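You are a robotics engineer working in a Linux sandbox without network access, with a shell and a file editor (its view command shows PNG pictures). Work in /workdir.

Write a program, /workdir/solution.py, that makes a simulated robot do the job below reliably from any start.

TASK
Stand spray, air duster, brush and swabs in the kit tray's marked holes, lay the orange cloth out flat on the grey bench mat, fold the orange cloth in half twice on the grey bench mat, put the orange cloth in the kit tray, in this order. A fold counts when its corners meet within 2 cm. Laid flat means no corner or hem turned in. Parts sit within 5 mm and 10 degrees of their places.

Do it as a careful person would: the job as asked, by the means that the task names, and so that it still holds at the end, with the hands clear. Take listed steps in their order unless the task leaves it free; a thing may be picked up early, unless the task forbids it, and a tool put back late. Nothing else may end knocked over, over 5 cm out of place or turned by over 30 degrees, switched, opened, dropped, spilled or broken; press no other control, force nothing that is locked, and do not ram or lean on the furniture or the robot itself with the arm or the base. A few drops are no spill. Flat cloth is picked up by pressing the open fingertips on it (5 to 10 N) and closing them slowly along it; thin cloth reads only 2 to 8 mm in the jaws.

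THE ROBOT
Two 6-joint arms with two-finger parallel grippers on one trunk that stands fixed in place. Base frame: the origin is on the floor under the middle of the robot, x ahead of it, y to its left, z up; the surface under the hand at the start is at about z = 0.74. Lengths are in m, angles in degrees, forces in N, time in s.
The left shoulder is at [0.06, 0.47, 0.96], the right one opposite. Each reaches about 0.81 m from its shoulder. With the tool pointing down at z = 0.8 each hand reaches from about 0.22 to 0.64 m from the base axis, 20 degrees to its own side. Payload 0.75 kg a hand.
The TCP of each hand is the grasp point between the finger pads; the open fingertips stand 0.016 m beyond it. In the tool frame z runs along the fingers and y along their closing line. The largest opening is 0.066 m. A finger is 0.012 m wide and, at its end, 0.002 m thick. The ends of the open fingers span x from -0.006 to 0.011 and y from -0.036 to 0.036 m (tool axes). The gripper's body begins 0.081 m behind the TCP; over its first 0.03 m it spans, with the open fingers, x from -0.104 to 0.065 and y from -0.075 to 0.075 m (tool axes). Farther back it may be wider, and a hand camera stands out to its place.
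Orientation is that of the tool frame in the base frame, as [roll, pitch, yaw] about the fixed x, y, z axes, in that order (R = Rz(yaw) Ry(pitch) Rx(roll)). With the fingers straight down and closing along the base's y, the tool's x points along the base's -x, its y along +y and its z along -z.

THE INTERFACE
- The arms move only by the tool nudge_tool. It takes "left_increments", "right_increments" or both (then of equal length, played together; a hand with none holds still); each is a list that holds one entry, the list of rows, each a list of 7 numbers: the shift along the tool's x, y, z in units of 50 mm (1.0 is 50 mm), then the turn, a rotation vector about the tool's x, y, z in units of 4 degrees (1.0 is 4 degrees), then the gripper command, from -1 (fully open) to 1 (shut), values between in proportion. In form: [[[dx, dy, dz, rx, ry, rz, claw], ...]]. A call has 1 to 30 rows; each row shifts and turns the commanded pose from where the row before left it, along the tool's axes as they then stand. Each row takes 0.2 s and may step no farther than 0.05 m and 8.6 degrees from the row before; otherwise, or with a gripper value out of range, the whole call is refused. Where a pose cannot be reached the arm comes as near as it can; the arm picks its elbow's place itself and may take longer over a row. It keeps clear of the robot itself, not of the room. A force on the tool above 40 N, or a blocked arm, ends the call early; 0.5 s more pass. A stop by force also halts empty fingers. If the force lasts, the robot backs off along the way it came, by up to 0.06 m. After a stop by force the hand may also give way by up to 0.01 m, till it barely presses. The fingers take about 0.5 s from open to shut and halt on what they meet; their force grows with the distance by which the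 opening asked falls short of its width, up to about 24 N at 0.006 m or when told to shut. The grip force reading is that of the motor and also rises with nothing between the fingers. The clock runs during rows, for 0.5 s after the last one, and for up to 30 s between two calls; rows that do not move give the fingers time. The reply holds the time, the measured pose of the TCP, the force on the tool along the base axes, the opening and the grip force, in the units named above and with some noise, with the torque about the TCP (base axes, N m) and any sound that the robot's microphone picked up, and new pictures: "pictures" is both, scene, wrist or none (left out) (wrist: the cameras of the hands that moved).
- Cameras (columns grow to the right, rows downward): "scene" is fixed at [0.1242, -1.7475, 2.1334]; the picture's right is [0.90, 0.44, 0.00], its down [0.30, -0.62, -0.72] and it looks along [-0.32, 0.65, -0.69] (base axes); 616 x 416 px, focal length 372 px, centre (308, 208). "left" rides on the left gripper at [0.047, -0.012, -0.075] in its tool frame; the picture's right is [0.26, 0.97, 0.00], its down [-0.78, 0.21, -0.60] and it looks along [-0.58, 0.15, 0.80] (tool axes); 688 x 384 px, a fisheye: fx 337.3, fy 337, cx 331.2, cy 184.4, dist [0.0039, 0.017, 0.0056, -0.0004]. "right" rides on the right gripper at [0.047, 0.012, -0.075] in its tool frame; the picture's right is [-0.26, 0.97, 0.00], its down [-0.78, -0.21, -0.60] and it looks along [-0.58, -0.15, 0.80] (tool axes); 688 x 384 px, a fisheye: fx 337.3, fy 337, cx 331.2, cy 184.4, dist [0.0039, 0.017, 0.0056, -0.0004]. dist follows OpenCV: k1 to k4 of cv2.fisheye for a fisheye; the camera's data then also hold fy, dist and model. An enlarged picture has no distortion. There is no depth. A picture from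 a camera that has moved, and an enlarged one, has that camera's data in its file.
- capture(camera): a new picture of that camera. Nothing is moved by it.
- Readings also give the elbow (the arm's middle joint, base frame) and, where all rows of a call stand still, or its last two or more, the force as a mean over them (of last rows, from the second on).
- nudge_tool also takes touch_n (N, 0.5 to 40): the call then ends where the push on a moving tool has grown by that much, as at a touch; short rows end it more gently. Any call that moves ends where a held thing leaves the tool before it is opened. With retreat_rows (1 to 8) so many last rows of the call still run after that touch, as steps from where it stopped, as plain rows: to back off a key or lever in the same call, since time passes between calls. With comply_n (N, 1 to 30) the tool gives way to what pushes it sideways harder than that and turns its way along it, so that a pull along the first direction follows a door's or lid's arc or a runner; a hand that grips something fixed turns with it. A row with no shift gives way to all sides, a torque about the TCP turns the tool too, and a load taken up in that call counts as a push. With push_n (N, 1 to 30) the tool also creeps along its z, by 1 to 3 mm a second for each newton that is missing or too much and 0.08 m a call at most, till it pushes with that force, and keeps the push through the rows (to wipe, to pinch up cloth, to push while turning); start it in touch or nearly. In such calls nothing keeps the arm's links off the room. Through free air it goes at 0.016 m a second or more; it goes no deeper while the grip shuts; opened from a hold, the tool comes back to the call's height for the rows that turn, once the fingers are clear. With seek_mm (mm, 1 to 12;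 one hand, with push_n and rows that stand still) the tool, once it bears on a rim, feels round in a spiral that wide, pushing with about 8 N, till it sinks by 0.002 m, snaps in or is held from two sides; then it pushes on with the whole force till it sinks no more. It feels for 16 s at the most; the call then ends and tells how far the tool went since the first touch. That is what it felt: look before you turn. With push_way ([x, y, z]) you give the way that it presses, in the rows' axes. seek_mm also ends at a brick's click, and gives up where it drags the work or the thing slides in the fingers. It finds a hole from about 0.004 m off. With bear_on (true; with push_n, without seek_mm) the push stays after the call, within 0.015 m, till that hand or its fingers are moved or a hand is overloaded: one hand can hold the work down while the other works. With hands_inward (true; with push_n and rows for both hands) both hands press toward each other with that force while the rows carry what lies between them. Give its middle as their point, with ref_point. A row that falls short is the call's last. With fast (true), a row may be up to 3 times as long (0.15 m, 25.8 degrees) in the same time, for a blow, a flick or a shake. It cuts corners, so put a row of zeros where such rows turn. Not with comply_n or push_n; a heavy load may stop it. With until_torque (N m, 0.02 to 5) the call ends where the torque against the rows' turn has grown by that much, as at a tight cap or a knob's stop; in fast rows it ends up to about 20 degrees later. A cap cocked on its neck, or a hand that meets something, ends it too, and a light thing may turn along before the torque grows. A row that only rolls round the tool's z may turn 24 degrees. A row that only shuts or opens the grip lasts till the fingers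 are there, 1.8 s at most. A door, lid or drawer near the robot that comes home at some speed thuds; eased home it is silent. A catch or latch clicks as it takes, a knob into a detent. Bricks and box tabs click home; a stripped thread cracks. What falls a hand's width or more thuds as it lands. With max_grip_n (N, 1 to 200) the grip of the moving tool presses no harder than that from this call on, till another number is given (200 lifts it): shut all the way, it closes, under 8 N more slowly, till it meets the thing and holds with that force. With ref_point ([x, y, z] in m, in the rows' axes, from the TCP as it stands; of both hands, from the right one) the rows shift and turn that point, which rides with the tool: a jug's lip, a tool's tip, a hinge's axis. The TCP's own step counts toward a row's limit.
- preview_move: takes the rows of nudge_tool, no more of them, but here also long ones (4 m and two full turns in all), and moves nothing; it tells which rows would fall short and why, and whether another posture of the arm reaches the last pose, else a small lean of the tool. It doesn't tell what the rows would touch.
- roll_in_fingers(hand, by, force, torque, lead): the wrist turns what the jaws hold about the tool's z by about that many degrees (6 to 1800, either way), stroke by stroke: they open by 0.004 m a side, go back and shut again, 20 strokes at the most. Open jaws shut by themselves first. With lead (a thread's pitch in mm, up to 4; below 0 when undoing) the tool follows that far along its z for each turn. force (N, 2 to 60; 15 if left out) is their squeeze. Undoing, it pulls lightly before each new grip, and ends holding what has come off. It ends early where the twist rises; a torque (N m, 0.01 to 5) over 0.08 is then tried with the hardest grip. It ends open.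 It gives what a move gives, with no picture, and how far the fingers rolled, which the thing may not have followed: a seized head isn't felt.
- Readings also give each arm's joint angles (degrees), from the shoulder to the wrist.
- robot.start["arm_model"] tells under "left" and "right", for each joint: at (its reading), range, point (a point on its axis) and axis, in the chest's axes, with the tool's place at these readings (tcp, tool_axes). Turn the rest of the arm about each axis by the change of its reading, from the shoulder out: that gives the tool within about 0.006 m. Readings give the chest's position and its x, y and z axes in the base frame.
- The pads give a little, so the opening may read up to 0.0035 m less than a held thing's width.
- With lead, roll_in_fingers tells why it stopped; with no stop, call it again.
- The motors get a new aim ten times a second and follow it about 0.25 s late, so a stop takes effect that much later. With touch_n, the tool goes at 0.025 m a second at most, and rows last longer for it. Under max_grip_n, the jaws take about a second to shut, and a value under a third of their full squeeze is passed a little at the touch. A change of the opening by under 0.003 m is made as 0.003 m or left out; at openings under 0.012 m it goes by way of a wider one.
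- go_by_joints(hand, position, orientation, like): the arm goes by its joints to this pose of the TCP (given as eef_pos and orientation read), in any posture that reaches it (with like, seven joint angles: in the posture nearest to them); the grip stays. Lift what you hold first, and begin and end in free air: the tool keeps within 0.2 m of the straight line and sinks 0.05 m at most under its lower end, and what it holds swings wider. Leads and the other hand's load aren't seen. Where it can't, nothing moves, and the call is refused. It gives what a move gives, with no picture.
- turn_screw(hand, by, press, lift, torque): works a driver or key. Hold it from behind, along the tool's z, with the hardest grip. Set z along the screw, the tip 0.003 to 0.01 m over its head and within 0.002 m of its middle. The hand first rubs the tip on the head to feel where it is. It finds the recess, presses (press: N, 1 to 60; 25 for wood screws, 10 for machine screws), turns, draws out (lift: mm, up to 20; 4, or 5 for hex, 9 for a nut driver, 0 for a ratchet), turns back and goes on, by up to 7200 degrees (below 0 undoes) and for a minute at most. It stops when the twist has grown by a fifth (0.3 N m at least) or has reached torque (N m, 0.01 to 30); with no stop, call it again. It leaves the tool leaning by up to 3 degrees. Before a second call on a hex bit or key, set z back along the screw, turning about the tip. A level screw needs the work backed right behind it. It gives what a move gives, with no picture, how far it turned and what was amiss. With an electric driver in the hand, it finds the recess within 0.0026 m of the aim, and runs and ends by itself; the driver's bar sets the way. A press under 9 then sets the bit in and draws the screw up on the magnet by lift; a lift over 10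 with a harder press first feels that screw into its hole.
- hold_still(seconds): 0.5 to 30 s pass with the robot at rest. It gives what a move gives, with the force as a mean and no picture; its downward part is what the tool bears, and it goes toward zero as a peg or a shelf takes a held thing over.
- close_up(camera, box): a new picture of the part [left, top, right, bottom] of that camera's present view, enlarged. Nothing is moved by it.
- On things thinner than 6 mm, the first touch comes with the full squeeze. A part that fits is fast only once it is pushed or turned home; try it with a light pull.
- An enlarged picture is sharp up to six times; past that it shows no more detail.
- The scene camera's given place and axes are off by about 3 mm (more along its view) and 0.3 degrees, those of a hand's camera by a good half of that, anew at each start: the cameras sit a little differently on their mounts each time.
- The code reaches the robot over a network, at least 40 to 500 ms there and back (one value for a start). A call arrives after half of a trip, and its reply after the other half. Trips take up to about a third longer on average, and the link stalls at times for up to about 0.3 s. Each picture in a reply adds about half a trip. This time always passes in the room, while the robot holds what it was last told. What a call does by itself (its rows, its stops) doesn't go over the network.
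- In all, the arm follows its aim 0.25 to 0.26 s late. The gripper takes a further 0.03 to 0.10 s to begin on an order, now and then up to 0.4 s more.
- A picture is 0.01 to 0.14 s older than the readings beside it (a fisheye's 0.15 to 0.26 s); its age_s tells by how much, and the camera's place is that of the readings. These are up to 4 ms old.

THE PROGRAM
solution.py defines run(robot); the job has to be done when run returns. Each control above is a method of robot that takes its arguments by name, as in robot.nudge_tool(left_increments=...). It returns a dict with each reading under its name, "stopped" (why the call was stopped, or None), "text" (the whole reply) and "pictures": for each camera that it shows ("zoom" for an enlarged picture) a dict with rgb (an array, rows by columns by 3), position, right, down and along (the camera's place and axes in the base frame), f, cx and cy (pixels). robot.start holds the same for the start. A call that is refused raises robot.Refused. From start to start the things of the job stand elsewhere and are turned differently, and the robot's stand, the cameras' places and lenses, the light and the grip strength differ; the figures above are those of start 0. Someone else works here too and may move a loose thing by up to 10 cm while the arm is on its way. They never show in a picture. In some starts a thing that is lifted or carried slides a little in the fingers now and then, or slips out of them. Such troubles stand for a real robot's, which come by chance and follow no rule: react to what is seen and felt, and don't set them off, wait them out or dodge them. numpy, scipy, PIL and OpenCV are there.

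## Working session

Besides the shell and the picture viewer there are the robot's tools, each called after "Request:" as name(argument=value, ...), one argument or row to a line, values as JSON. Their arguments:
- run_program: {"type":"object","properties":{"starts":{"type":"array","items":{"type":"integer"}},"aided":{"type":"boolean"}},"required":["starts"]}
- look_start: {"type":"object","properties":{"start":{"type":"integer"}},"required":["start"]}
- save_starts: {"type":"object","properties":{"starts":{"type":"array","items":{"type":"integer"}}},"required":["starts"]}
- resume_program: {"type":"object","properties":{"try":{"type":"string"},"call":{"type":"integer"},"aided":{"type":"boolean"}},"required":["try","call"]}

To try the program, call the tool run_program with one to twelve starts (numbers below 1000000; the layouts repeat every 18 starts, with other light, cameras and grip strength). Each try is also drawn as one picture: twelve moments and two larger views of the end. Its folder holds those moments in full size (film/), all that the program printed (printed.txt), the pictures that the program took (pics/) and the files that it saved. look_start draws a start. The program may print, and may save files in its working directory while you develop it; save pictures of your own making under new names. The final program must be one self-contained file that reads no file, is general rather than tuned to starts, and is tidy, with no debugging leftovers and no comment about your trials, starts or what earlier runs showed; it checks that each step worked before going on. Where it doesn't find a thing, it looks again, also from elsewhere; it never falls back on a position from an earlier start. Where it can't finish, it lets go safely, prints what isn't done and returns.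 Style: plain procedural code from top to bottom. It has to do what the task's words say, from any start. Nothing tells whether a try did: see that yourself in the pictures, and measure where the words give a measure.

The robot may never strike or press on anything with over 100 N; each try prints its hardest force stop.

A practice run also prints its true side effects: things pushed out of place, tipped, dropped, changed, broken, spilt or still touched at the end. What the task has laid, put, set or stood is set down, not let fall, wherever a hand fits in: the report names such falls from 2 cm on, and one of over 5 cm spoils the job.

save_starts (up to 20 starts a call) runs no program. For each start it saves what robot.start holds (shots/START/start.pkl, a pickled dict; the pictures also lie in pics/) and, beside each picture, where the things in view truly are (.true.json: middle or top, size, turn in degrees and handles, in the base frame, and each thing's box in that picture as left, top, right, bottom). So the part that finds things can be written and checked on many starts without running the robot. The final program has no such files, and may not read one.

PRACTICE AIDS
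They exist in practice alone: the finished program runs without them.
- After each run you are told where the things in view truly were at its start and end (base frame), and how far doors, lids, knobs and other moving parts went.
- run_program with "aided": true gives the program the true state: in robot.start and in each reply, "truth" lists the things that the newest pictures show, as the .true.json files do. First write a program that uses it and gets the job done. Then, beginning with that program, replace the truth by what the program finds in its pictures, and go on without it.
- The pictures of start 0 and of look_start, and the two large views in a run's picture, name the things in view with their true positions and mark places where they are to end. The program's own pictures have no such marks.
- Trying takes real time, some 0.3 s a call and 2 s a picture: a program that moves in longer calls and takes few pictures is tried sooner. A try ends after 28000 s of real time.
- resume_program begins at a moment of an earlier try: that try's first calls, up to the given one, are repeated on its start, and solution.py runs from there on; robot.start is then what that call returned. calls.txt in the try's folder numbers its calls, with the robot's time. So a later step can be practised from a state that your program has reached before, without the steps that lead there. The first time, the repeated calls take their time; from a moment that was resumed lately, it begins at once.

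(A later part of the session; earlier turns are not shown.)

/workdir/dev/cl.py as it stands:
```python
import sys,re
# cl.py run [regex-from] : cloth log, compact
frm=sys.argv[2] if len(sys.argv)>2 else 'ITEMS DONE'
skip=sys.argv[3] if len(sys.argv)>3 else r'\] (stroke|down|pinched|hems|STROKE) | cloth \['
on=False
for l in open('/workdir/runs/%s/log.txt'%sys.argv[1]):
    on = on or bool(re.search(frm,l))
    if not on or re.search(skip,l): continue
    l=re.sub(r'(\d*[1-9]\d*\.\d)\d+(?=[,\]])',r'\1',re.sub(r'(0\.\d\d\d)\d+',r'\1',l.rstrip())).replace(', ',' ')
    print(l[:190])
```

```bash
cd /workdir; cat dev/src/p10*.py dev/src/p20*.py; cat dev/sp.sh dev/sum.sh; cat dev/r_fold2.py
```

```text
"""Stands four cleaning things in the kit tray, spreads the cloth, folds it twice and stows it.

The arms' readings are first calibrated against the mat's edges and the tray's holes; all
places below are in that corrected base frame.
"""
from itertools import combinations, permutations, product
from types import SimpleNamespace as Bag

import cv2
import numpy as np
from scipy.ndimage import gaussian_filter1d, maximum_filter1d
from scipy.optimize import least_squares
from scipy.spatial.transform import Rotation

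# ---------------------------------------------------------------- dimensions (m)

HANDS = ("left", "right")
SIDE = {"left": 1, "right": -1}
OTHER = {"left": "right", "right": "left"}
SHOULDER = {hand: np.array([0.06, 0.47 * SIDE[hand], 0.96]) for hand in HANDS}
UPPER_ARM, FOREARM, HAND_LENGTH = 0.3059, 0.300, 0.1997
JOINT_RANGE = np.array([(-175, 175), (-182, -8.8), (-9, 166), (-175, 175), (-105, 126), (-175, 175)])
TIP = 0.016
OPEN = 0.066
UP = np.array([0.0, 0.0, 1.0])
DOWN = np.diag([-1.0, 1.0, -1.0])

TABLE = 0.74
MAT_HALF = (0.3411, 0.3718)
TRAY_HALF = (0.155, 0.111)
RACK_TOP = TABLE + 0.0344
RACK_X = (0.072, 0.1517)
RACK_HALF_WIDTH = 0.1075
TRAY_FLOOR = TABLE + 0.004
BASIN_X, BASIN_HALF = -0.04, (0.11, 0.106)
HOLE_X = 0.1163
HOLES = {"spray": (0.0787, 0.0161), "air duster": (0.0228, 0.0196),
         "brush": (-0.0314, 0.0095), "swabs": (-0.0795, 0.0130)}
PLATFORM_FRONT, PLATFORM_Z = 0.185, (0.79, 0.848)

# Each item is a cylinder with a coloured band and a cap; its colour goes up to "dyed", and it is
# gripped at "grip" over its foot.
ITEMS = {"spray": Bag(radius=0.0153, band=(0.0135, 0.0689), dyed=0.068, cap=0.009, height=0.110, grip=0.060),
         "air duster": Bag(radius=0.0188, band=(0.0055, 0.0912), dyed=0.091, cap=0.012, height=0.124, grip=0.074),
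         "brush": Bag(radius=0.0088, band=(0.0005, 0.0649), dyed=0.064, cap=0.009, height=0.097, grip=0.059),
         "swabs": Bag(radius=0.0122, band=(0.007, 0.0649), dyed=0.086, cap=0.013, height=0.086, grip=0.062)}

# Colours: direction in the plane of blueness and greenness, how narrow it is, and the least strength.
COLOURS = {"spray": (-1, 2.5, 0.15), "air duster": (200, 4.0, 0.15), "brush": (88, 2.0, 0.33),
           "swabs": (287, 2.0, 0.11), "cloth": (177, 2.2, 0.22)}
# Close to, an item also mirrors the cloth, so its colour is taken less narrowly.
HELD_COLOURS = {"spray": (-1, 1.2, 0.15), "air duster": (200, 4.0, 0.15), "brush": (98, 0.7, 0.33),
                "swabs": (275, 0.7, 0.14)}

# Spread of an arm's reading errors: six joint zeros, the shift and lean of its foot, and the
# shift and turn of its camera on the mount.
ERROR_SPREAD = np.r_[np.radians([0.8, 0.8, 0.8, 3, 3, 3]), [0.012] * 3, [0.006] * 2,
                     [0.0018] * 3, [0.003] * 3]
JOINT_PLAY = np.radians(0.07)

world = Bag()


class Failed(Exception):
    """A step of the job can't be done."""


class Missed(Failed):
    """One go at a step came to nothing; after a new look it can be tried again."""


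# ---------------------------------------------------------------- geometry

def unit(vector):
    vector = np.asarray(vector, float)
    return vector / np.maximum(np.linalg.norm(vector, axis=-1, keepdims=True), 1e-12)


def norm(vector):
    return np.linalg.norm(vector, axis=-1)


def turn(rotation_vector):
    return cv2.Rodrigues(np.array(rotation_vector, float))[0]


def turn_between(first, second):
    """Rotation vector, in base axes, that takes one orientation to the other."""
    return Rotation.from_matrix(second @ first.T).as_rotvec()


def tilt_to(axis):
    """The least rotation that takes the vertical to an axis."""
    return turn(unit(np.cross(UP, axis)) * np.arccos(np.clip(axis[2], -1, 1)))


def heading(degrees):
    return np.array([np.cos(np.radians(degrees)), np.sin(np.radians(degrees)), 0.0])


def bearing(vector):
    return np.degrees(np.arctan2(vector[1], vector[0]))


def at_height(point, z):
    return np.array([point[0], point[1], z])


def tool(yaw=0.0, pitch=0.0, roll=0.0):
    """Fingers down, the camera looking toward yaw; pitch swings the tips that way, roll to its left."""
    return Rotation.from_euler("xyz", [roll, -pitch, yaw], degrees=True).as_matrix() @ DOWN


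def tool_angles(hand, axes):
    """Yaw, pitch and roll of the tool, the yaw within the range of the hand's wrist."""
    roll, pitch, yaw = Rotation.from_matrix(axes @ DOWN).as_euler("xyz", degrees=True)
    middle = -45 * SIDE[hand]
    return np.array([(yaw - middle + 180) % 360 - 180 + middle, -pitch, roll])


def between(hand, first, second, shares):
    """Poses on the straight way from one pose to another."""
    start, end = tool_angles(hand, first[1]), tool_angles(hand, second[1])
    return [(first[0] + share * (second[0] - first[0]), tool(*(start + share * (end - start)))) for share in shares]


def to_base(frame, points):
    """Points given in a frame (x, y, turn about the vertical), in base coordinates."""
    return np.asarray(points, float) @ turn(UP * frame[2]).T + [frame[0], frame[1], 0]


def to_frame(frame, points):
    return (np.asarray(points, float) - [frame[0], frame[1], 0]) @ turn(UP * frame[2])


# ---------------------------------------------------------------- the arms' kinematics

def posture(hand, position, axes):
    """Joint angles, joint axes and points on them that bring the tool to a pose, elbow up."""
    shoulder = SHOULDER[hand]
    wrist = position - HAND_LENGTH * axes[:, 2]
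    span = wrist - shoulder
    reach = norm(span)
    out = unit(at_height(span, 0))
    across = np.array([-out[1], out[0], 0])
    bend = (UPPER_ARM ** 2 + reach ** 2 - FOREARM ** 2) / (2 * UPPER_ARM * reach)
    rise = np.arctan2(span[2], span @ out) + np.arccos(np.clip(bend, -1, 1))
    elbow = shoulder + UPPER_ARM * (np.cos(rise) * out + np.sin(rise) * UP)
    forearm = unit(wrist - elbow)
    hinge = unit(np.cross(forearm, axes[:, 2]))
    angles = np.degrees([
        np.arctan2(out[1], out[0]), -rise, rise - np.arctan2(forearm[2], forearm @ out),
        np.arctan2(np.cross(across, hinge) @ forearm, across @ hinge),
        np.arccos(np.clip(forearm @ axes[:, 2], -1, 1)),
        np.arctan2(np.cross(hinge, axes[:, 1]) @ axes[:, 2], hinge @ axes[:, 1])])
    return Bag(angles=angles, reach=reach, elbow=elbow, wrist=wrist,
               axes=np.array([UP, across, across, forearm, hinge, axes[:, 2]]),
               points=np.array([shoulder, shoulder, elbow, wrist, wrist, wrist]))


def correction(hand, arm, play=0.0):
    """Rotation and shift that take what is read in a posture to where it truly is."""
    error = world.error[hand]
    rotation = turn([error[9], error[10], 0])
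    shift = SHOULDER[hand] - rotation @ SHOULDER[hand] + error[6:9]
    for axis, point, angle in zip(arm.axes, arm.points, error[:6] + play):
        step = turn(axis * angle)
        shift = shift + rotation @ (point - step @ point)
        rotation = rotation @ step
    return rotation, shift


def true_pose(hand, position, axes):
    rotation, shift = correction(hand, posture(hand, position, axes))
    return rotation @ position + shift, rotation @ axes


def motor_pose(hand, position, axes):
    """The pose to ask for so that the tool truly gets to this one."""
    asked = position, axes
    for _ in range(3):
        rotation, shift = correction(hand, posture(hand, *asked))
        asked = rotation.T @ (position - shift), rotation.T @ axes
    return asked


def ease(hand, position, axes):
    """How far a pose is from the arm's limits, in degrees of joint travel; below 0 it is out of reach."""
    arm = posture(hand, np.asarray(position, float), axes)
    if arm.reach > UPPER_ARM + FOREARM:
        return -20 - 1000 * (arm.reach - UPPER_ARM - FOREARM)
    room = np.minimum(arm.angles - JOINT_RANGE[:, 0], JOINT_RANGE[:, 1] - arm.angles)
    return min(room[1], (room[[0, 3, 4, 5]] - 6).min(), (arm.angles[2] - 20) / 2, arm.angles[4] - 15)


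# ---------------------------------------------------------------- moving

def reading(hand):
    axes = Rotation.from_euler("xyz", world.reply[hand + "_orientation"], degrees=True).as_matrix()
    return np.array(world.reply[hand + "_eef_pos"], float), axes


def pose(hand):
    return true_pose(hand, *reading(hand))


def opening(hand):
    return world.reply[hand + "_width"]


def force(hand):
    return np.array(world.reply.get(hand + "_mean force", world.reply[hand + "_wrist_force"]), float)


def claw(width):
    return float(np.clip(1 - 2 * width / OPEN, -1, 1))


def send(rows, **options):
    """Plays rows of (position, axes, opening) in motor terms. Returns why it stopped, or None."""
    for first in range(0, len(next(iter(rows.values()))), 30):
        increments = {}
        for hand, poses in rows.items():
            steps = []
            for position, axes, width in poses[first:first + 30]:
                last_position, last_axes = world.command[hand]
                shift = last_axes.T @ (position - last_position) / 0.05
                twist = Rotation.from_matrix(last_axes.T @ axes).as_rotvec(degrees=True) / 4
                steps.append([*map(float, shift), *map(float, twist), claw(width)])
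                world.command[hand], world.jaws[hand] = (position, axes), width
            increments[hand + "_increments"] = [steps]
        world.reply = world.robot.nudge_tool(**increments, **options)
        stopped = world.reply["stopped"]
        if stopped or "out of reach" in world.reply["text"]:
            for hand in rows:
                world.command[hand] = reading(hand)
                if not stopped:
                    recommand(hand, *reading(hand))
            return stopped or "out of reach"
    return None


def recommand(hand, position, axes):
    """Makes the commanded pose known again by asking for a pose close by as a whole."""
    try:
        world.reply = world.robot.go_by_joints(
            hand=hand, position=position.tolist(), like=list(world.reply[hand + "_joint angles"]),
            orientation=Rotation.from_matrix(axes).as_euler("xyz", degrees=True).tolist())
        world.command[hand] = reading(hand) if world.reply["stopped"] else (position, axes)
    except world.robot.Refused:
        world.command[hand] = reading(hand)


def move(paths, step=0.035, rest=0, **options):
    """Takes one hand or both through lists of true poses, leg by leg together, in straight lines."""
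    rows = {hand: [] for hand in paths}
    last = dict(world.command)
    for leg in range(max(len(path) for path in paths.values())):
        goals = {hand: path[min(leg, len(path) - 1)] for hand, path in paths.items()}
        goals = {hand: motor_pose(hand, np.asarray(goal[0], float), goal[1]) for hand, goal in goals.items()}
        count = 1
        for hand, goal in goals.items():
            yaw, pitch, roll = abs(tool_angles(hand, goal[1]) - tool_angles(hand, last[hand][1]))
            count = max(count, int(np.ceil(norm(goal[0] - last[hand][0]) / step)),
                        int(np.ceil((np.hypot(yaw, pitch) + roll) / min(8.0, 3 + 150 * step))))
        for hand, goal in goals.items():
            rows[hand] += [(*row, world.jaws[hand])
                           for row in between(hand, last[hand], goal, np.arange(1, count + 1) / count)]
        last.update(goals)
    return send({hand: poses + poses[-1:] * rest for hand, poses in rows.items()}, **options)


def settle(goals, within=0.001, tries=4):
    """Takes up the joints' friction until the hands are at their goals."""
    for _ in range(tries):
        rows = {}
        for hand, (position, axes) in goals.items():
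            wanted, now = motor_pose(hand, np.asarray(position, float), axes), reading(hand)
            shift, twist = wanted[0] - now[0], turn_between(now[1], wanted[1])
            if norm(shift) > within or norm(twist) > 10 * within:
                shift *= min(1, 0.02 / norm(shift))
                twist *= min(1, 0.05 / max(norm(twist), 1e-9))
                position, axes = world.command[hand]
                rows[hand] = [(position + shift, turn(twist) @ axes, world.jaws[hand])]
        if not rows or send(rows):
            return


def set_jaws(widths, rows=1, rest=0, **options):
    """Opens or shuts the jaws of one hand or both over some rows."""
    return send({hand: [(*world.command[hand], value) for value in
                        [*np.linspace(world.jaws[hand], width, rows + 1)[1:], *[width] * rest]]
                 for hand, width in widths.items()}, **options)


for r in "$@"; do echo "== $r"; grep -h "VARIANT\|PAT\|STRIP\|lead\|flap\|square\|FOLDED\|FAILED\|STOP\|MISSED\|END" /workdir/runs/$r/log.txt | grep -v "PAT steer" | sed 's/np.float64//g; s/, / /g' | cut -c1-170; done
# per-run summary of the cloth part
for r in "$@"; do for d in /workdir/runs/$r; do n=$(basename $d); echo "== $n"; python3 /workdir/dev/cl.py $n "ITEMS DONE|FAILED" '\] (stroke|down|pinched|hems|carried|scoop|ends|PAT (steer|opened|off|scooped|press|lifted)|TEXT) | cloth \[|left the tool' | awk '/FLAT/{f=1} /SEEN/&&!f{printf "%s ", $5; next} /TRUE/&&!f{next} /STROKE/{printf "S "; next} /fetch/{printf "F "; next} {print}' | grep -v "TRUE" | sed 's/tips .*//' | cut -c1-150; done; done
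def run(robot):
    resumed(robot)
    stock()
    v = variant()
    globals().update({k: x for k, x in v.items() if k.isupper()})
    if 'order' in v: DEV.order = v['order']
    DEV.lag = v.get("lag", 0)
    try:
        if v['begin'] == 1:
            strip = fold_first(see_cloth(work_centre()))
        if v['begin'] == 2:
            strip = see_cloth((0.40, max(0.085, tray_side() + 0.3)), 2, 0.42)
        if v['begin'] <= 2:
            log('FOLDED1', folded_once(strip))
            order_y('order' in v)
            strip = lead_upper_layer(strip)
            shape = fold_second(strip)
            log('FOLDED2', folded_twice(strip, shape))
        else:
            shape = see_cloth((0.39, max(0.005, tray_side() + 0.22)), 3, 0.34)
            log('FOLDED2')
        pat('mat')
        film(shape.middle + 0.02 * UP, 0.12, "square")
        if v.get('stow', 1):
            log("END", draw_into_tray(shape))
    except Failed as e:
        print('FAILED', e); log('FAILED', e)
```

```bash
cd /workdir; sh dev/sp.sh 128_start1 128_start10 128_start14 128_start4 128_start6 128_start8 | cut -c1-150 | grep -v "PAT press\|scooped" | head -150; cat dev/devtools.py | sed -n 1,140p
```

```text
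== 128_start1
[233 288] STOP stopped in row 4 (left hand): the held thing left the tool; the commanded pose is now the measured one
[293 384] FOLDED1 True
[293 384] STRIP upper-lower right [7 -7 4] left [4 -3 4] ORDER [1 2 3 0]
[293 384] lead 323.4246 [0.4469 -0.0409 0.74]
[293 384] STRIP upper-lower right [7 -7 4] left [4 -3 4] ORDER [1 2 3 0]
[301 402] PAT lifted K [463 117 745] x [-6 -2 7 2] y [-151 -163 153 162] z [3 8 6 3] SPREAD 325 0.51 0.759 tips [[350 231 1060] [435 -9 750]]
[305 408] lead 327.1202 [0.4382 -0.0486 0.74]
[305 408] STRIP upper-lower right [4 -12 3] left [6 -11 3] ORDER [1 2 3 0]
[333 460] PAT opened K [458 -38 761] x [-4 0 4 -1] y [1 -11 3 7] z [3 7 36 38] SPREAD 18 0.27 0.789 tips [[386 -3 764] [319 -300 1018]]
[334 462] PAT off K [458 -41 754] x [-4 0 4 1] y [3 -9 0 6] z [3 6 23 26] SPREAD 14 0.27 0.771 tips [[379 -41 790] [319 -301 1018]]
[343 476] PAT mat K [458 -41 754] x [-4 0 4 1] y [3 -9 0 6] z [3 6 23 26] SPREAD 14 0.27 0.771 tips [[363 129 969] [367 -67 974]]
[344 476] square cloth [[0.459 -0.035 0.766] [0.454 -0.037 0.743] [0.458 -0.049 0.746] [0.462 -0.041 0.763]] 0.27 0.771
[344 476] square [3.9809 13.2782] -6.1417
[344 476] FOLDED2 True
[344 476] square [3.9809 13.2782] -6.1417
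[385 544] PAT opened K [379 -367 775] x [-11 -2 8 5] y [-3 -12 4 12] z [9 37 45 50] SPREAD 25 0.24 0.799 tips [[318 300 1018] [332 -319 764]]
[390 549] PAT off K [381 -374 758] x [-1 -3 3 1] y [5 -12 -1 8] z [7 8 26 29] SPREAD 20 0.25 0.787 tips [[318 300 1018] [377 -370 796]]
[393 552] PAT end K [381 -374 758] x [-1 -3 3 1] y [5 -12 -1 8] z [7 8 26 29] SPREAD 20 0.25 0.787 tips [[318 300 1018] [271 -336 1032]]
[393 552] END
== 128_start10
[297 357] STOP stopped in row 5 (right hand): the held thing left the tool; the commanded pose is now the measured one
[298 361] STOP stopped in row 1 (right hand): the held thing left the tool; the commanded pose is now the measured one
[335 415] STOP stopped in row 4 (right hand): the held thing left the tool; the commanded pose is now the measured one
[336 417] STOP stopped in row 1 (left hand): the held thing left the tool; the commanded pose is now the measured one
[361 453] FOLDED1 True
[361 453] STRIP upper-lower right [7 -5 6] left [3 -2 5] ORDER [1 2 3 0]
[361 453] lead 321.4937 [0.4531 -0.0461 0.74]
[361 453] STRIP upper-lower right [7 -5 6] left [3 -2 5] ORDER [1 2 3 0]
[369 473] PAT lifted K [466 107 744] x [-3 -3 8 -3] y [-150 -164 150 165] z [3 6 6 3] SPREAD 329 0.51 0.76 tips [[352 225 1056] [445 -19 752]]
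[373 479] lead 328.2993 [0.4374 -0.0566 0.74]
[373 479] STRIP upper-lower right [-8 -15 4] left [11 -15 3] ORDER [1 2 3 0]
[401 520] PAT opened K [462 -46 758] x [2 -6 5 -2] y [2 -12 1 9] z [3 7 29 32] SPREAD 21 0.26 0.787 tips [[393 -11 762] [319 -301 1018]]
[402 523] PAT off K [462 -50 752] x [2 -6 5 -1] y [7 -8 -2 4] z [3 4 18 23] SPREAD 16 0.25 0.774 tips [[386 -48 789] [319 -301 1018]]
[411 537] PAT mat K [462 -50 752] x [2 -6 5 -1] y [7 -8 -2 4] z [3 4 18 23] SPREAD 16 0.25 0.772 tips [[372 121 967] [373 -76 974]]
[412 537] square cloth [[0.461 -0.047 0.763] [0.464 -0.044 0.743] [0.457 -0.059 0.744] [0.468 -0.053 0.758]] 0.25 0.772
[412 537] square [3.7231 17.2156] -4.7725
[412 537] FOLDED2 True
[412 537] square [3.7231 17.2156] -4.7725
[453 599] PAT opened K [377 -371 776] x [-6 -2 5 2] y [-3 -10 -1 15] z [8 36 44 54] SPREAD 25 0.24 0.8 tips [[318 300 1018] [328 -324 764]]
[458 604] PAT off K [383 -377 758] x [1 0 2 -3] y [4 -9 -3 7] z [7 10 25 30] SPREAD 16 0.26 0.774 tips [[318 300 1019] [371 -374 795]]
[461 607] PAT end K [383 -377 758] x [1 0 2 -3] y [4 -9 -3 7] z [7 10 25 30] SPREAD 16 0.26 0.774 tips [[318 300 1019] [266 -339 1031]]
[461 607] END
== 128_start14
[264 405] STOP stopped in row 6 (left hand): the held thing left the tool; the commanded pose is now the measured one
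[328 521] FOLDED1 True
[328 521] STRIP upper-lower right [0 2 21] left [2 4 5] ORDER [0 1 2 3]
[328 521] lead 319.4551 [0.4429 -0.0389 0.74]
[328 521] STRIP upper-lower right [0 2 21] left [2 4 5] ORDER [0 1 2 3]
[336 541] PAT lifted K [461 110 750] x [-10 -14 16 7] y [-155 -160 153 163] z [3 24 8 3] SPREAD 323 0.51 0.764 tips [[352 229 1050] [430 -14 751]]
[340 546] lead 324.928 [0.4348 -0.051 0.74]
[340 546] STRIP upper-lower right [-3 -6 19] left [10 -11 4] ORDER [0 1 2 3]
[368 595] PAT opened K [456 -40 765] x [-4 -7 11 0] y [-7 -11 3 14] z [3 22 28 46] SPREAD 25 0.26 0.802 tips [[391 -1 764] [316 -303 1017]]
[369 597] PAT off K [456 -46 755] x [-4 -4 8 0] y [0 -7 4 4] z [3 13 20 24] SPREAD 17 0.27 0.781 tips [[379 -40 792] [316 -303 1017]]
[379 614] PAT mat K [456 -46 755] x [-4 -4 8 0] y [0 -7 4 4] z [3 13 20 24] SPREAD 17 0.27 0.773 tips [[366 127 969] [371 -71 974]]
[380 614] square cloth [[0.452 -0.046 0.743] [0.452 -0.053 0.753] [0.465 -0.042 0.76] [0.457 -0.042 0.764]] 0.27 0.773
[380 614] square [13.2486 17.3104] -0.1458
[380 614] FOLDED2 True
[380 614] square [13.2486 17.3104] -0.1458
[421 687] PAT opened K [371 -360 789] x [-7 -2 6 2] y [-12 -3 3 11] z [24 56 58 57] SPREAD 24 0.24 0.801 tips [[320 301 1017] [327 -319 763]]
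[426 694] PAT off K [367 -380 758] x [0 -5 4 1] y [6 -10 -3 8] z [7 17 23 26] SPREAD 18 0.25 0.785 tips [[320 301 1017] [373 -368 795]]
[429 697] PAT end K [367 -380 758] x [0 -5 4 1] y [6 -10 -3 8] z [7 17 23 26] SPREAD 18 0.25 0.785 tips [[320 301 1017] [269 -335 1032]]
[429 697] END
== 128_start4
[229 297] STOP stopped in row 2 (left hand): the held thing left the tool; the commanded pose is now the measured one
[367 513] FOLDED1 True
[367 513] STRIP upper-lower right [7 0 4] left [10 -2 9] ORDER [2 3 0 1]
[367 513] lead 321.5486 [0.4486 -0.0451 0.74]
[367 513] STRIP upper-lower right [7 0 4] left [10 -2 9] ORDER [2 3 0 1]
[375 530] PAT lifted K [464 111 746] x [-3 1 7 -6] y [-156 -161 156 162] z [3 7 12 3] SPREAD 323 0.51 0.768 tips [[351 228 1058] [440 -12 749]]
[379 536] lead 323.5251 [0.4452 -0.051 0.74]
[379 536] STRIP upper-lower right [5 -6 4] left [13 -7 9] ORDER [2 3 0 1]
[387 552] PAT lifted K [463 106 745] x [-2 -4 12 -6] y [-151 -165 150 167] z [3 4 11 3] SPREAD 332 0.5 0.772 tips [[347 227 1058] [433 -21 748]]
[391 557] lead 326.5989 [0.4376 -0.0586 0.74]
[391 557] STRIP upper-lower right [-2 -14 1] left [18 -17 8] ORDER [2 3 0 1]
[401 577] STOP stopped in row 8 (left hand): the held thing left the tool; the commanded pose is now the measured one
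[419 603] PAT opened K [455 -48 758] x [7 4 2 -13] y [2 -12 -1 10] z [3 4 27 40] SPREAD 27 0.27 0.789 tips [[388 -11 763] [317 -299 1018]]
[420 605] PAT off K [456 -50 751] x [5 3 2 -10] y [5 -9 -1 5] z [3 4 14 22] SPREAD 19 0.27 0.773 tips [[378 -51 795] [317 -299 1018]]
[429 619] PAT mat K [456 -50 751] x [5 3 2 -10] y [5 -9 -1 5] z [3 4 14 22] SPREAD 19 0.27 0.771 tips [[366 120 969] [367 -75 972]]
[430 619] square cloth [[0.458 -0.051 0.754] [0.446 -0.045 0.762] [0.461 -0.045 0.743] [0.459 -0.059 0.744]] 0.27 0.771
[430 619] square [2.2909 1.8097] -7.7786
[430 619] FOLDED2 True
[430 619] square [2.2909 1.8097] -7.7786
[471 692] PAT opened K [379 -372 779] x [5 0 0 -5] y [-3 -10 -3 17] z [13 36 48 60] SPREAD 27 0.25 0.801 tips [[317 302 1019] [331 -324 763]]
[476 697] PAT off K [384 -380 755] x [5 3 -1 -7] y [6 -8 -5 8] z [7 8 18 27] SPREAD 19 0.27 0.781 tips [[317 302 1019] [376 -375 795]]
[479 700] PAT end K [384 -380 755] x [5 3 -1 -7] y [6 -8 -5 8] z [7 8 18 27] SPREAD 19 0.27 0.781 tips [[317 302 1019] [271 -339 1033]]
[479 700] END
== 128_start6
[288 344] STOP stopped in row 2 (right hand): the held thing left the tool; the commanded pose is now the measured one
[345 447] FOLDED1 True
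[345 447] STRIP upper-lower right [-2 -1 22] left [0 -2 6] ORDER [0 1 2 3]
[345 447] lead 321.3624 [0.4519 -0.0514 0.74]
[345 447] STRIP upper-lower right [-2 -1 22] left [0 -2 6] ORDER [0 1 2 3]
[353 464] PAT lifted K [464 109 750] x [0 -5 4 1] y [-157 -158 155 160] z [3 26 8 3] SPREAD 318 0.51 0.766 tips [[350 223 1058] [440 -15 751]]
[357 470] lead 323.4973 [0.4504 -0.0538 0.74]
[357 470] STRIP upper-lower right [-3 -4 21] left [3 -4 5] ORDER [0 1 2 3]
[365 487] PAT lifted K [465 102 749] x [-2 -10 11 0] y [-152 -164 150 166] z [3 24 6 3] SPREAD 330 0.52 0.764 tips [[345 220 1062] [438 -25 752]]
[369 493] lead 332.205 [0.444 -0.0636 0.74]
[369 493] STRIP upper-lower right [-8 -13 20] left [11 -16 3] ORDER [0 1 2 3]
[397 538] PAT opened K [458 -53 764] x [5 -2 0 -4] y [4 -9 -1 7] z [3 22 30 39] SPREAD 16 0.27 0.797 tips [[394 -15 765] [319 -302 1018]]
[398 540] PAT off K [460 -59 756] x [3 0 0 -3] y [9 -6 -2 0] z [3 15 20 24] SPREAD 16 0.27 0.772 tips [[385 -55 789] [319 -301 1018]]
[407 553] PAT mat K [460 -59 756] x [3 0 0 -3] y [9 -6 -2 0] z [3 15 20 24] SPREAD 16 0.27 0.771 tips [[371 115 969] [372 -81 975]]
[408 553] square cloth [[0.464 -0.05 0.743] [0.46 -0.066 0.755] [0.46 -0.062 0.76] [0.457 -0.06 0.764]] 0.27 0.771
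[408 553] square [4.1249 2.16] -0.6589
[408 553] FOLDED2 True
[408 553] square [4.1249 2.16] -0.6589
[449 612] PAT opened K [421 -367 783] x [-1 2 3 -4] y [2 -4 0 2] z [12 48 52 59] SPREAD 9 0.25 0.802 tips [[319 301 1018] [373 -326 764]]
[454 617] PAT off K [421 -376 762] x [1 3 1 -5] y [14 -6 -5 -2] z [7 22 28 32] SPREAD 20 0.26 0.777 tips [[319 301 1018] [411 -378 794]]
[457 620] PAT end K [421 -376 762] x [1 3 1 -5] y [14 -6 -5 -2] z [7 22 28 32] SPREAD 20 0.26 0.777 tips [[319 301 1018] [303 -336 1030]]
[457 620] END
== 128_start8
[248 424] STOP stopped in row 3 (left hand): the held thing left the tool; the commanded pose is now the measured one
[305 539] FOLDED1 True
[305 539] STRIP upper-lower right [0 -3 5] left [3 1 9] ORDER [1 2 3 0]
[305 539] lead 321.5197 [0.444 -0.0775 0.74]
[305 539] STRIP upper-lower right [0 -3 5] left [3 1 9] ORDER [1 2 3 0]
[313 560] PAT lifted K [465 79 746] x [-2 -4 7 0] y [-154 -162 156 160] z [3 7 13 3] SPREAD 321 0.51 0.765 tips [[355 197 1058] [437 -43 750]]
[317 566] lead 321.5863 [0.4415 -0.0813 0.74]
[317 566] STRIP upper-lower right [-2 -8 6] left [7 -5 10] ORDER [1 2 3 0]
[325 586] PAT lifted K [465 72 746] x [-4 -8 12 0] y [-150 -166 150 166] z [3 6 13 3] SPREAD 332 0.51 0.766 tips [[348 197 1056] [432 -55 750]]
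[329 592] lead 328.3409 [0.4363 -0.091 0.74]
[329 592] STRIP upper-lower right [-5 -15 4] left [12 -16 10] ORDER [1 2 3 0]
[357 649] PAT opened K [454 -82 761] x [7 2 -1 -8] y [5 -10 -3 8] z [3 7 29 44] SPREAD 21 0.26 0.791 tips [[387 -44 766] [317 -302 1018]]
[358 652] PAT off K [455 -86 751] x [6 1 1 -8] y [8 -7 -2 1] z [3 6 13 23] SPREAD 15 0.26 0.77 tips [[377 -81 789] [317 -302 1018]]
[367 669] PAT mat K [455 -86 752] x [6 1 1 -8] y [8 -7 -2 0] z [3 6 13 24] SPREAD 16 0.26 0.768 tips [[367 87 968] [367 -108 976]]
[368 669] square cloth [[0.447 -0.086 0.764] [0.461 -0.078 0.743] [0.456 -0.093 0.746] [0.456 -0.088 0.753]] 0.26 0.768
[368 669] square [4.1214 0.6826] -1.8267
[368 669] FOLDED2 True
[368 669] square [4.1214 0.6826] -1.8267
[409 749] PAT opened K [384 -421 769] x [-4 -4 6 1] y [1 -14 0 12] z [7 24 33 52] SPREAD 26 0.24 0.801 tips [[319 302 1019] [335 -370 765]]
[414 756] PAT off K [388 -424 757] x [-2 -1 5 -1] y [4 -12 1 6] z [7 10 17 35] SPREAD 18 0.25 0.786 tips [[319 302 1019] [378 -421 794]]
[417 760] PAT end K [388 -424 757] x [-2 -1 5 -1] y [4 -12 1 6] z [7 10 17 35] SPREAD 18 0.25 0.786 tips [[319 302 1019] [264 -378 1034]]
[417 760] END

# ================================================================ DEV TOOLS
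import os, pickle, time
np.set_printoptions(suppress=True, linewidth=200, precision=4)
DEV = Bag(cap=12, refuse=(), log=None, truth={}, calls=0, scene=None, looks=[], start=None)


def log(*items):
    if DEV.log is None:
        DEV.log = open('log.txt', 'w')
    now = getattr(world, 'reply', {}).get('time_s', 0)
    print('[%d %.0f]' % (DEV.calls, now), *[np.round(x, 4).tolist() if isinstance(x, np.ndarray) else round(float(x), 4) if isinstance(x, (float, np.floating)) else x for x in items], file=DEV.log, flush=True)


class Spy:
    def __init__(self, robot):
        self.inner, self.start, self.Refused = robot, robot.start, robot.Refused
        self.note(robot.start)
        if 'truth' in robot.start and 'kit tray' not in DEV.truth:
            self.note(robot.capture(camera='scene'))
        DEV.start = int(os.getcwd().rsplit('start', 1)[1].split('_')[0]) if 'start' in os.getcwd() else -1
        DEV.scene = robot.start.get('pictures', {}).get('scene')
        if DEV.scene is None:
            DEV.scene = robot.capture(camera='scene')['pictures']['scene']

    def note(self, reply):
        for thing in reply.get('truth', []):
            DEV.truth['basin' if thing['name'] == 'kit tray' and 'top' in thing else thing['name']] = thing

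    def __getattr__(self, name):
        def call(**kw):
            reply = getattr(self.inner, name)(**kw)
            DEV.calls += 1
            self.note(reply)
            if reply.get('stopped'):
                log('STOP', reply['stopped'])
            if name in ('nudge_tool', 'go_by_joints'):
                extra = [l for l in reply['text'].split('\n') if not l.startswith(('left_', 'right_', 'time_s', 'chest', 'stopped', 'truth', 'stops so far')) and 'joints allow' not in l]
                if extra: log('TEXT', ' | '.join(extra)[:400])
            if name == 'close_up':
                picture = reply['pictures']['zoom']
                state = {k: getattr(world, k, None) for k in ('error', 'mat', 'tray', 'filled', 'cast', 'places', 'held')}
                os.makedirs('looks', exist_ok=True)
                with open('looks/%04d_%s.pkl' % (DEV.calls, kw['camera']), 'wb') as f:
                    pickle.dump(dict(camera=kw['camera'], picture={k: v for k, v in picture.items() if k != 'rgb'},
                                     png=cv2.imencode('.png', np.asarray(picture['rgb'])[..., ::-1], [cv2.IMWRITE_PNG_COMPRESSION, 1])[1],
                                     reply={k: v for k, v in world.reply.items() if k not in ('pictures', 'text', 'truth')},
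                                     state=state, truth=dict(DEV.truth), tag=getattr(DEV, 'tag', '')), f)
            return reply
        return call


def gauge():
    if not hasattr(DEV, 'gauge') or getattr(DEV, 'offline', False):
        if 'kit tray' not in DEV.truth: DEV.truth['kit tray'] = {'centre': np.add(DEV.truth['basin']['top'], (0.04, 0, 0))}
        DEV.gauge = (world.tray[0], world.tray[1], world.mat[2]), at_height(DEV.truth['kit tray']['centre'], 0) - [0, 0.0012, 0]
    return DEV.gauge


def mine(points):
    """True base-frame points in my calibrated frame."""
    return to_base(gauge()[0], np.asarray(points, float) - gauge()[1])


def theirs(points):
    return to_frame(gauge()[0], points) + gauge()[1]


def film(centre=(0.42, 0.0, 0.88), half=0.28, tag=''):
    s = DEV.scene
    d = np.array(centre) - s['position']; z = d @ s['along']
    u, v = s['cx'] + s['f'] * (d @ s['right']) / z, s['cy'] + s['f'] * (d @ s['down']) / z
    w = s['f'] * half / z
    DEV.tag = tag
    world.robot.close_up(camera='scene', box=[float(max(0, u - w * 1.48)), float(max(0, v - w)), float(min(616, u + w * 1.48)), float(min(416, v + w))])
    DEV.tag = ''
    t = DEV.truth.get('orange cloth')
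    if t and world.tray is not None:
        log(tag, 'cloth', np.round(mine(t['own_corners']), 3), t['lies_open'], t['top_z'])


def cached_calibration():
    name = '/workdir/dev/cache/%d.pkl' % DEV.start
    if os.path.exists(name):
        world.error, world.mat, world.tray, world.cast = pickle.load(open(name, 'rb'))
        return None
    views = calibrate()
    log('calibrated', world.debug, world.mat, world.tray)
    pickle.dump((world.error, world.mat, world.tray, world.cast), open('cal.pkl', 'wb'))
    return views


def resumed(robot):
    begin(Spy(robot))
    cached_calibration()
    for hand in HANDS:
        world.jaws[hand] = opening(hand) if opening(hand) > 0.012 else 0.0
        recommand(hand, *reading(hand))


def truth_now():
    t = DEV.truth.get('orange cloth')
    return (np.round(mine(t['own_corners']) * 1000).astype(int).tolist(), t['lies_open'], t['top_z']) if t else None


def report(shape):
    if shape is None: return log('REPORT none')
    q = four_corners(shape); t = DEV.truth.get('orange cloth'); mm = lambda v: np.round(np.asarray(v) * 1000).astype(int).tolist()
    log('SEEN cover %.2f' % shape.cover, 'mid', mm(shape.middle[:2]), 'sides', mm(q.sides), 'diag', mm(q.diagonals), 'bends', q.bends.round().astype(int), 'dent', mm(q.dent), 'bulge', mm(q.bulge), 'turn %.0f' % q.turned, '' if shape.whole else 'PART')
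    if t:
        c = mine(t['own_corners'])
        log('  TRUE', t['lies_open'], 'top', t['top_z'], 'sides', mm(norm((c - np.roll(c, -1, 0))[:, :2])), 'diag', mm(norm((c[:2] - c[2:])[:, :2])), mm(c), 'SPREAD %d' % mm(norm(c[:, None, :2] - c[:, :2]).max()) if t['lies_open'] < 0.36 else '')


def stock():
    world.filled = set(ITEMS)
    world.places = {name: (hole_point(name, TRAY_FLOOR), UP) for name in ITEMS}


def pat(tag=''):
    t = DEV.truth.get('orange cloth')
    if not t: return
    c = mine(t['own_corners']) * 1000
    if not hasattr(DEV, 'order'): DEV.order = list(range(4))
    c = c[DEV.order]
    m = c.mean(0)
    log('PAT', tag, 'K', m.round().astype(int).tolist(), 'x', (c - m)[:, 0].round().astype(int).tolist(), 'y', (c - m)[:, 1].round().astype(int).tolist(), 'z', (c[:, 2] - TABLE * 1000).round().astype(int).tolist(),
        'SPREAD %d' % norm(c[:, None, :2] - c[:, :2]).max(), t['lies_open'], t['top_z'], 'tips', [(tip(h) * 1000).round().astype(int).tolist() for h in HANDS])


def order_y(keep=False):
    t = DEV.truth.get('orange cloth')
    if not t: return
    c = mine(t['own_corners']) * 1000
    o = np.argsort(c[:, 1]); right, left = o[:2], o[2:]
    if not keep:
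        right, left = right[np.argsort(c[right, 2])], left[np.argsort(c[left, 2])]
        DEV.order = [right[0], right[1], left[1], left[0]]
    c = c[DEV.order]
    log('STRIP upper-lower right', (c[1] - c[0]).round().astype(int), 'left', (c[2] - c[3]).round().astype(int), 'ORDER', [int(i) for i in DEV.order])
```

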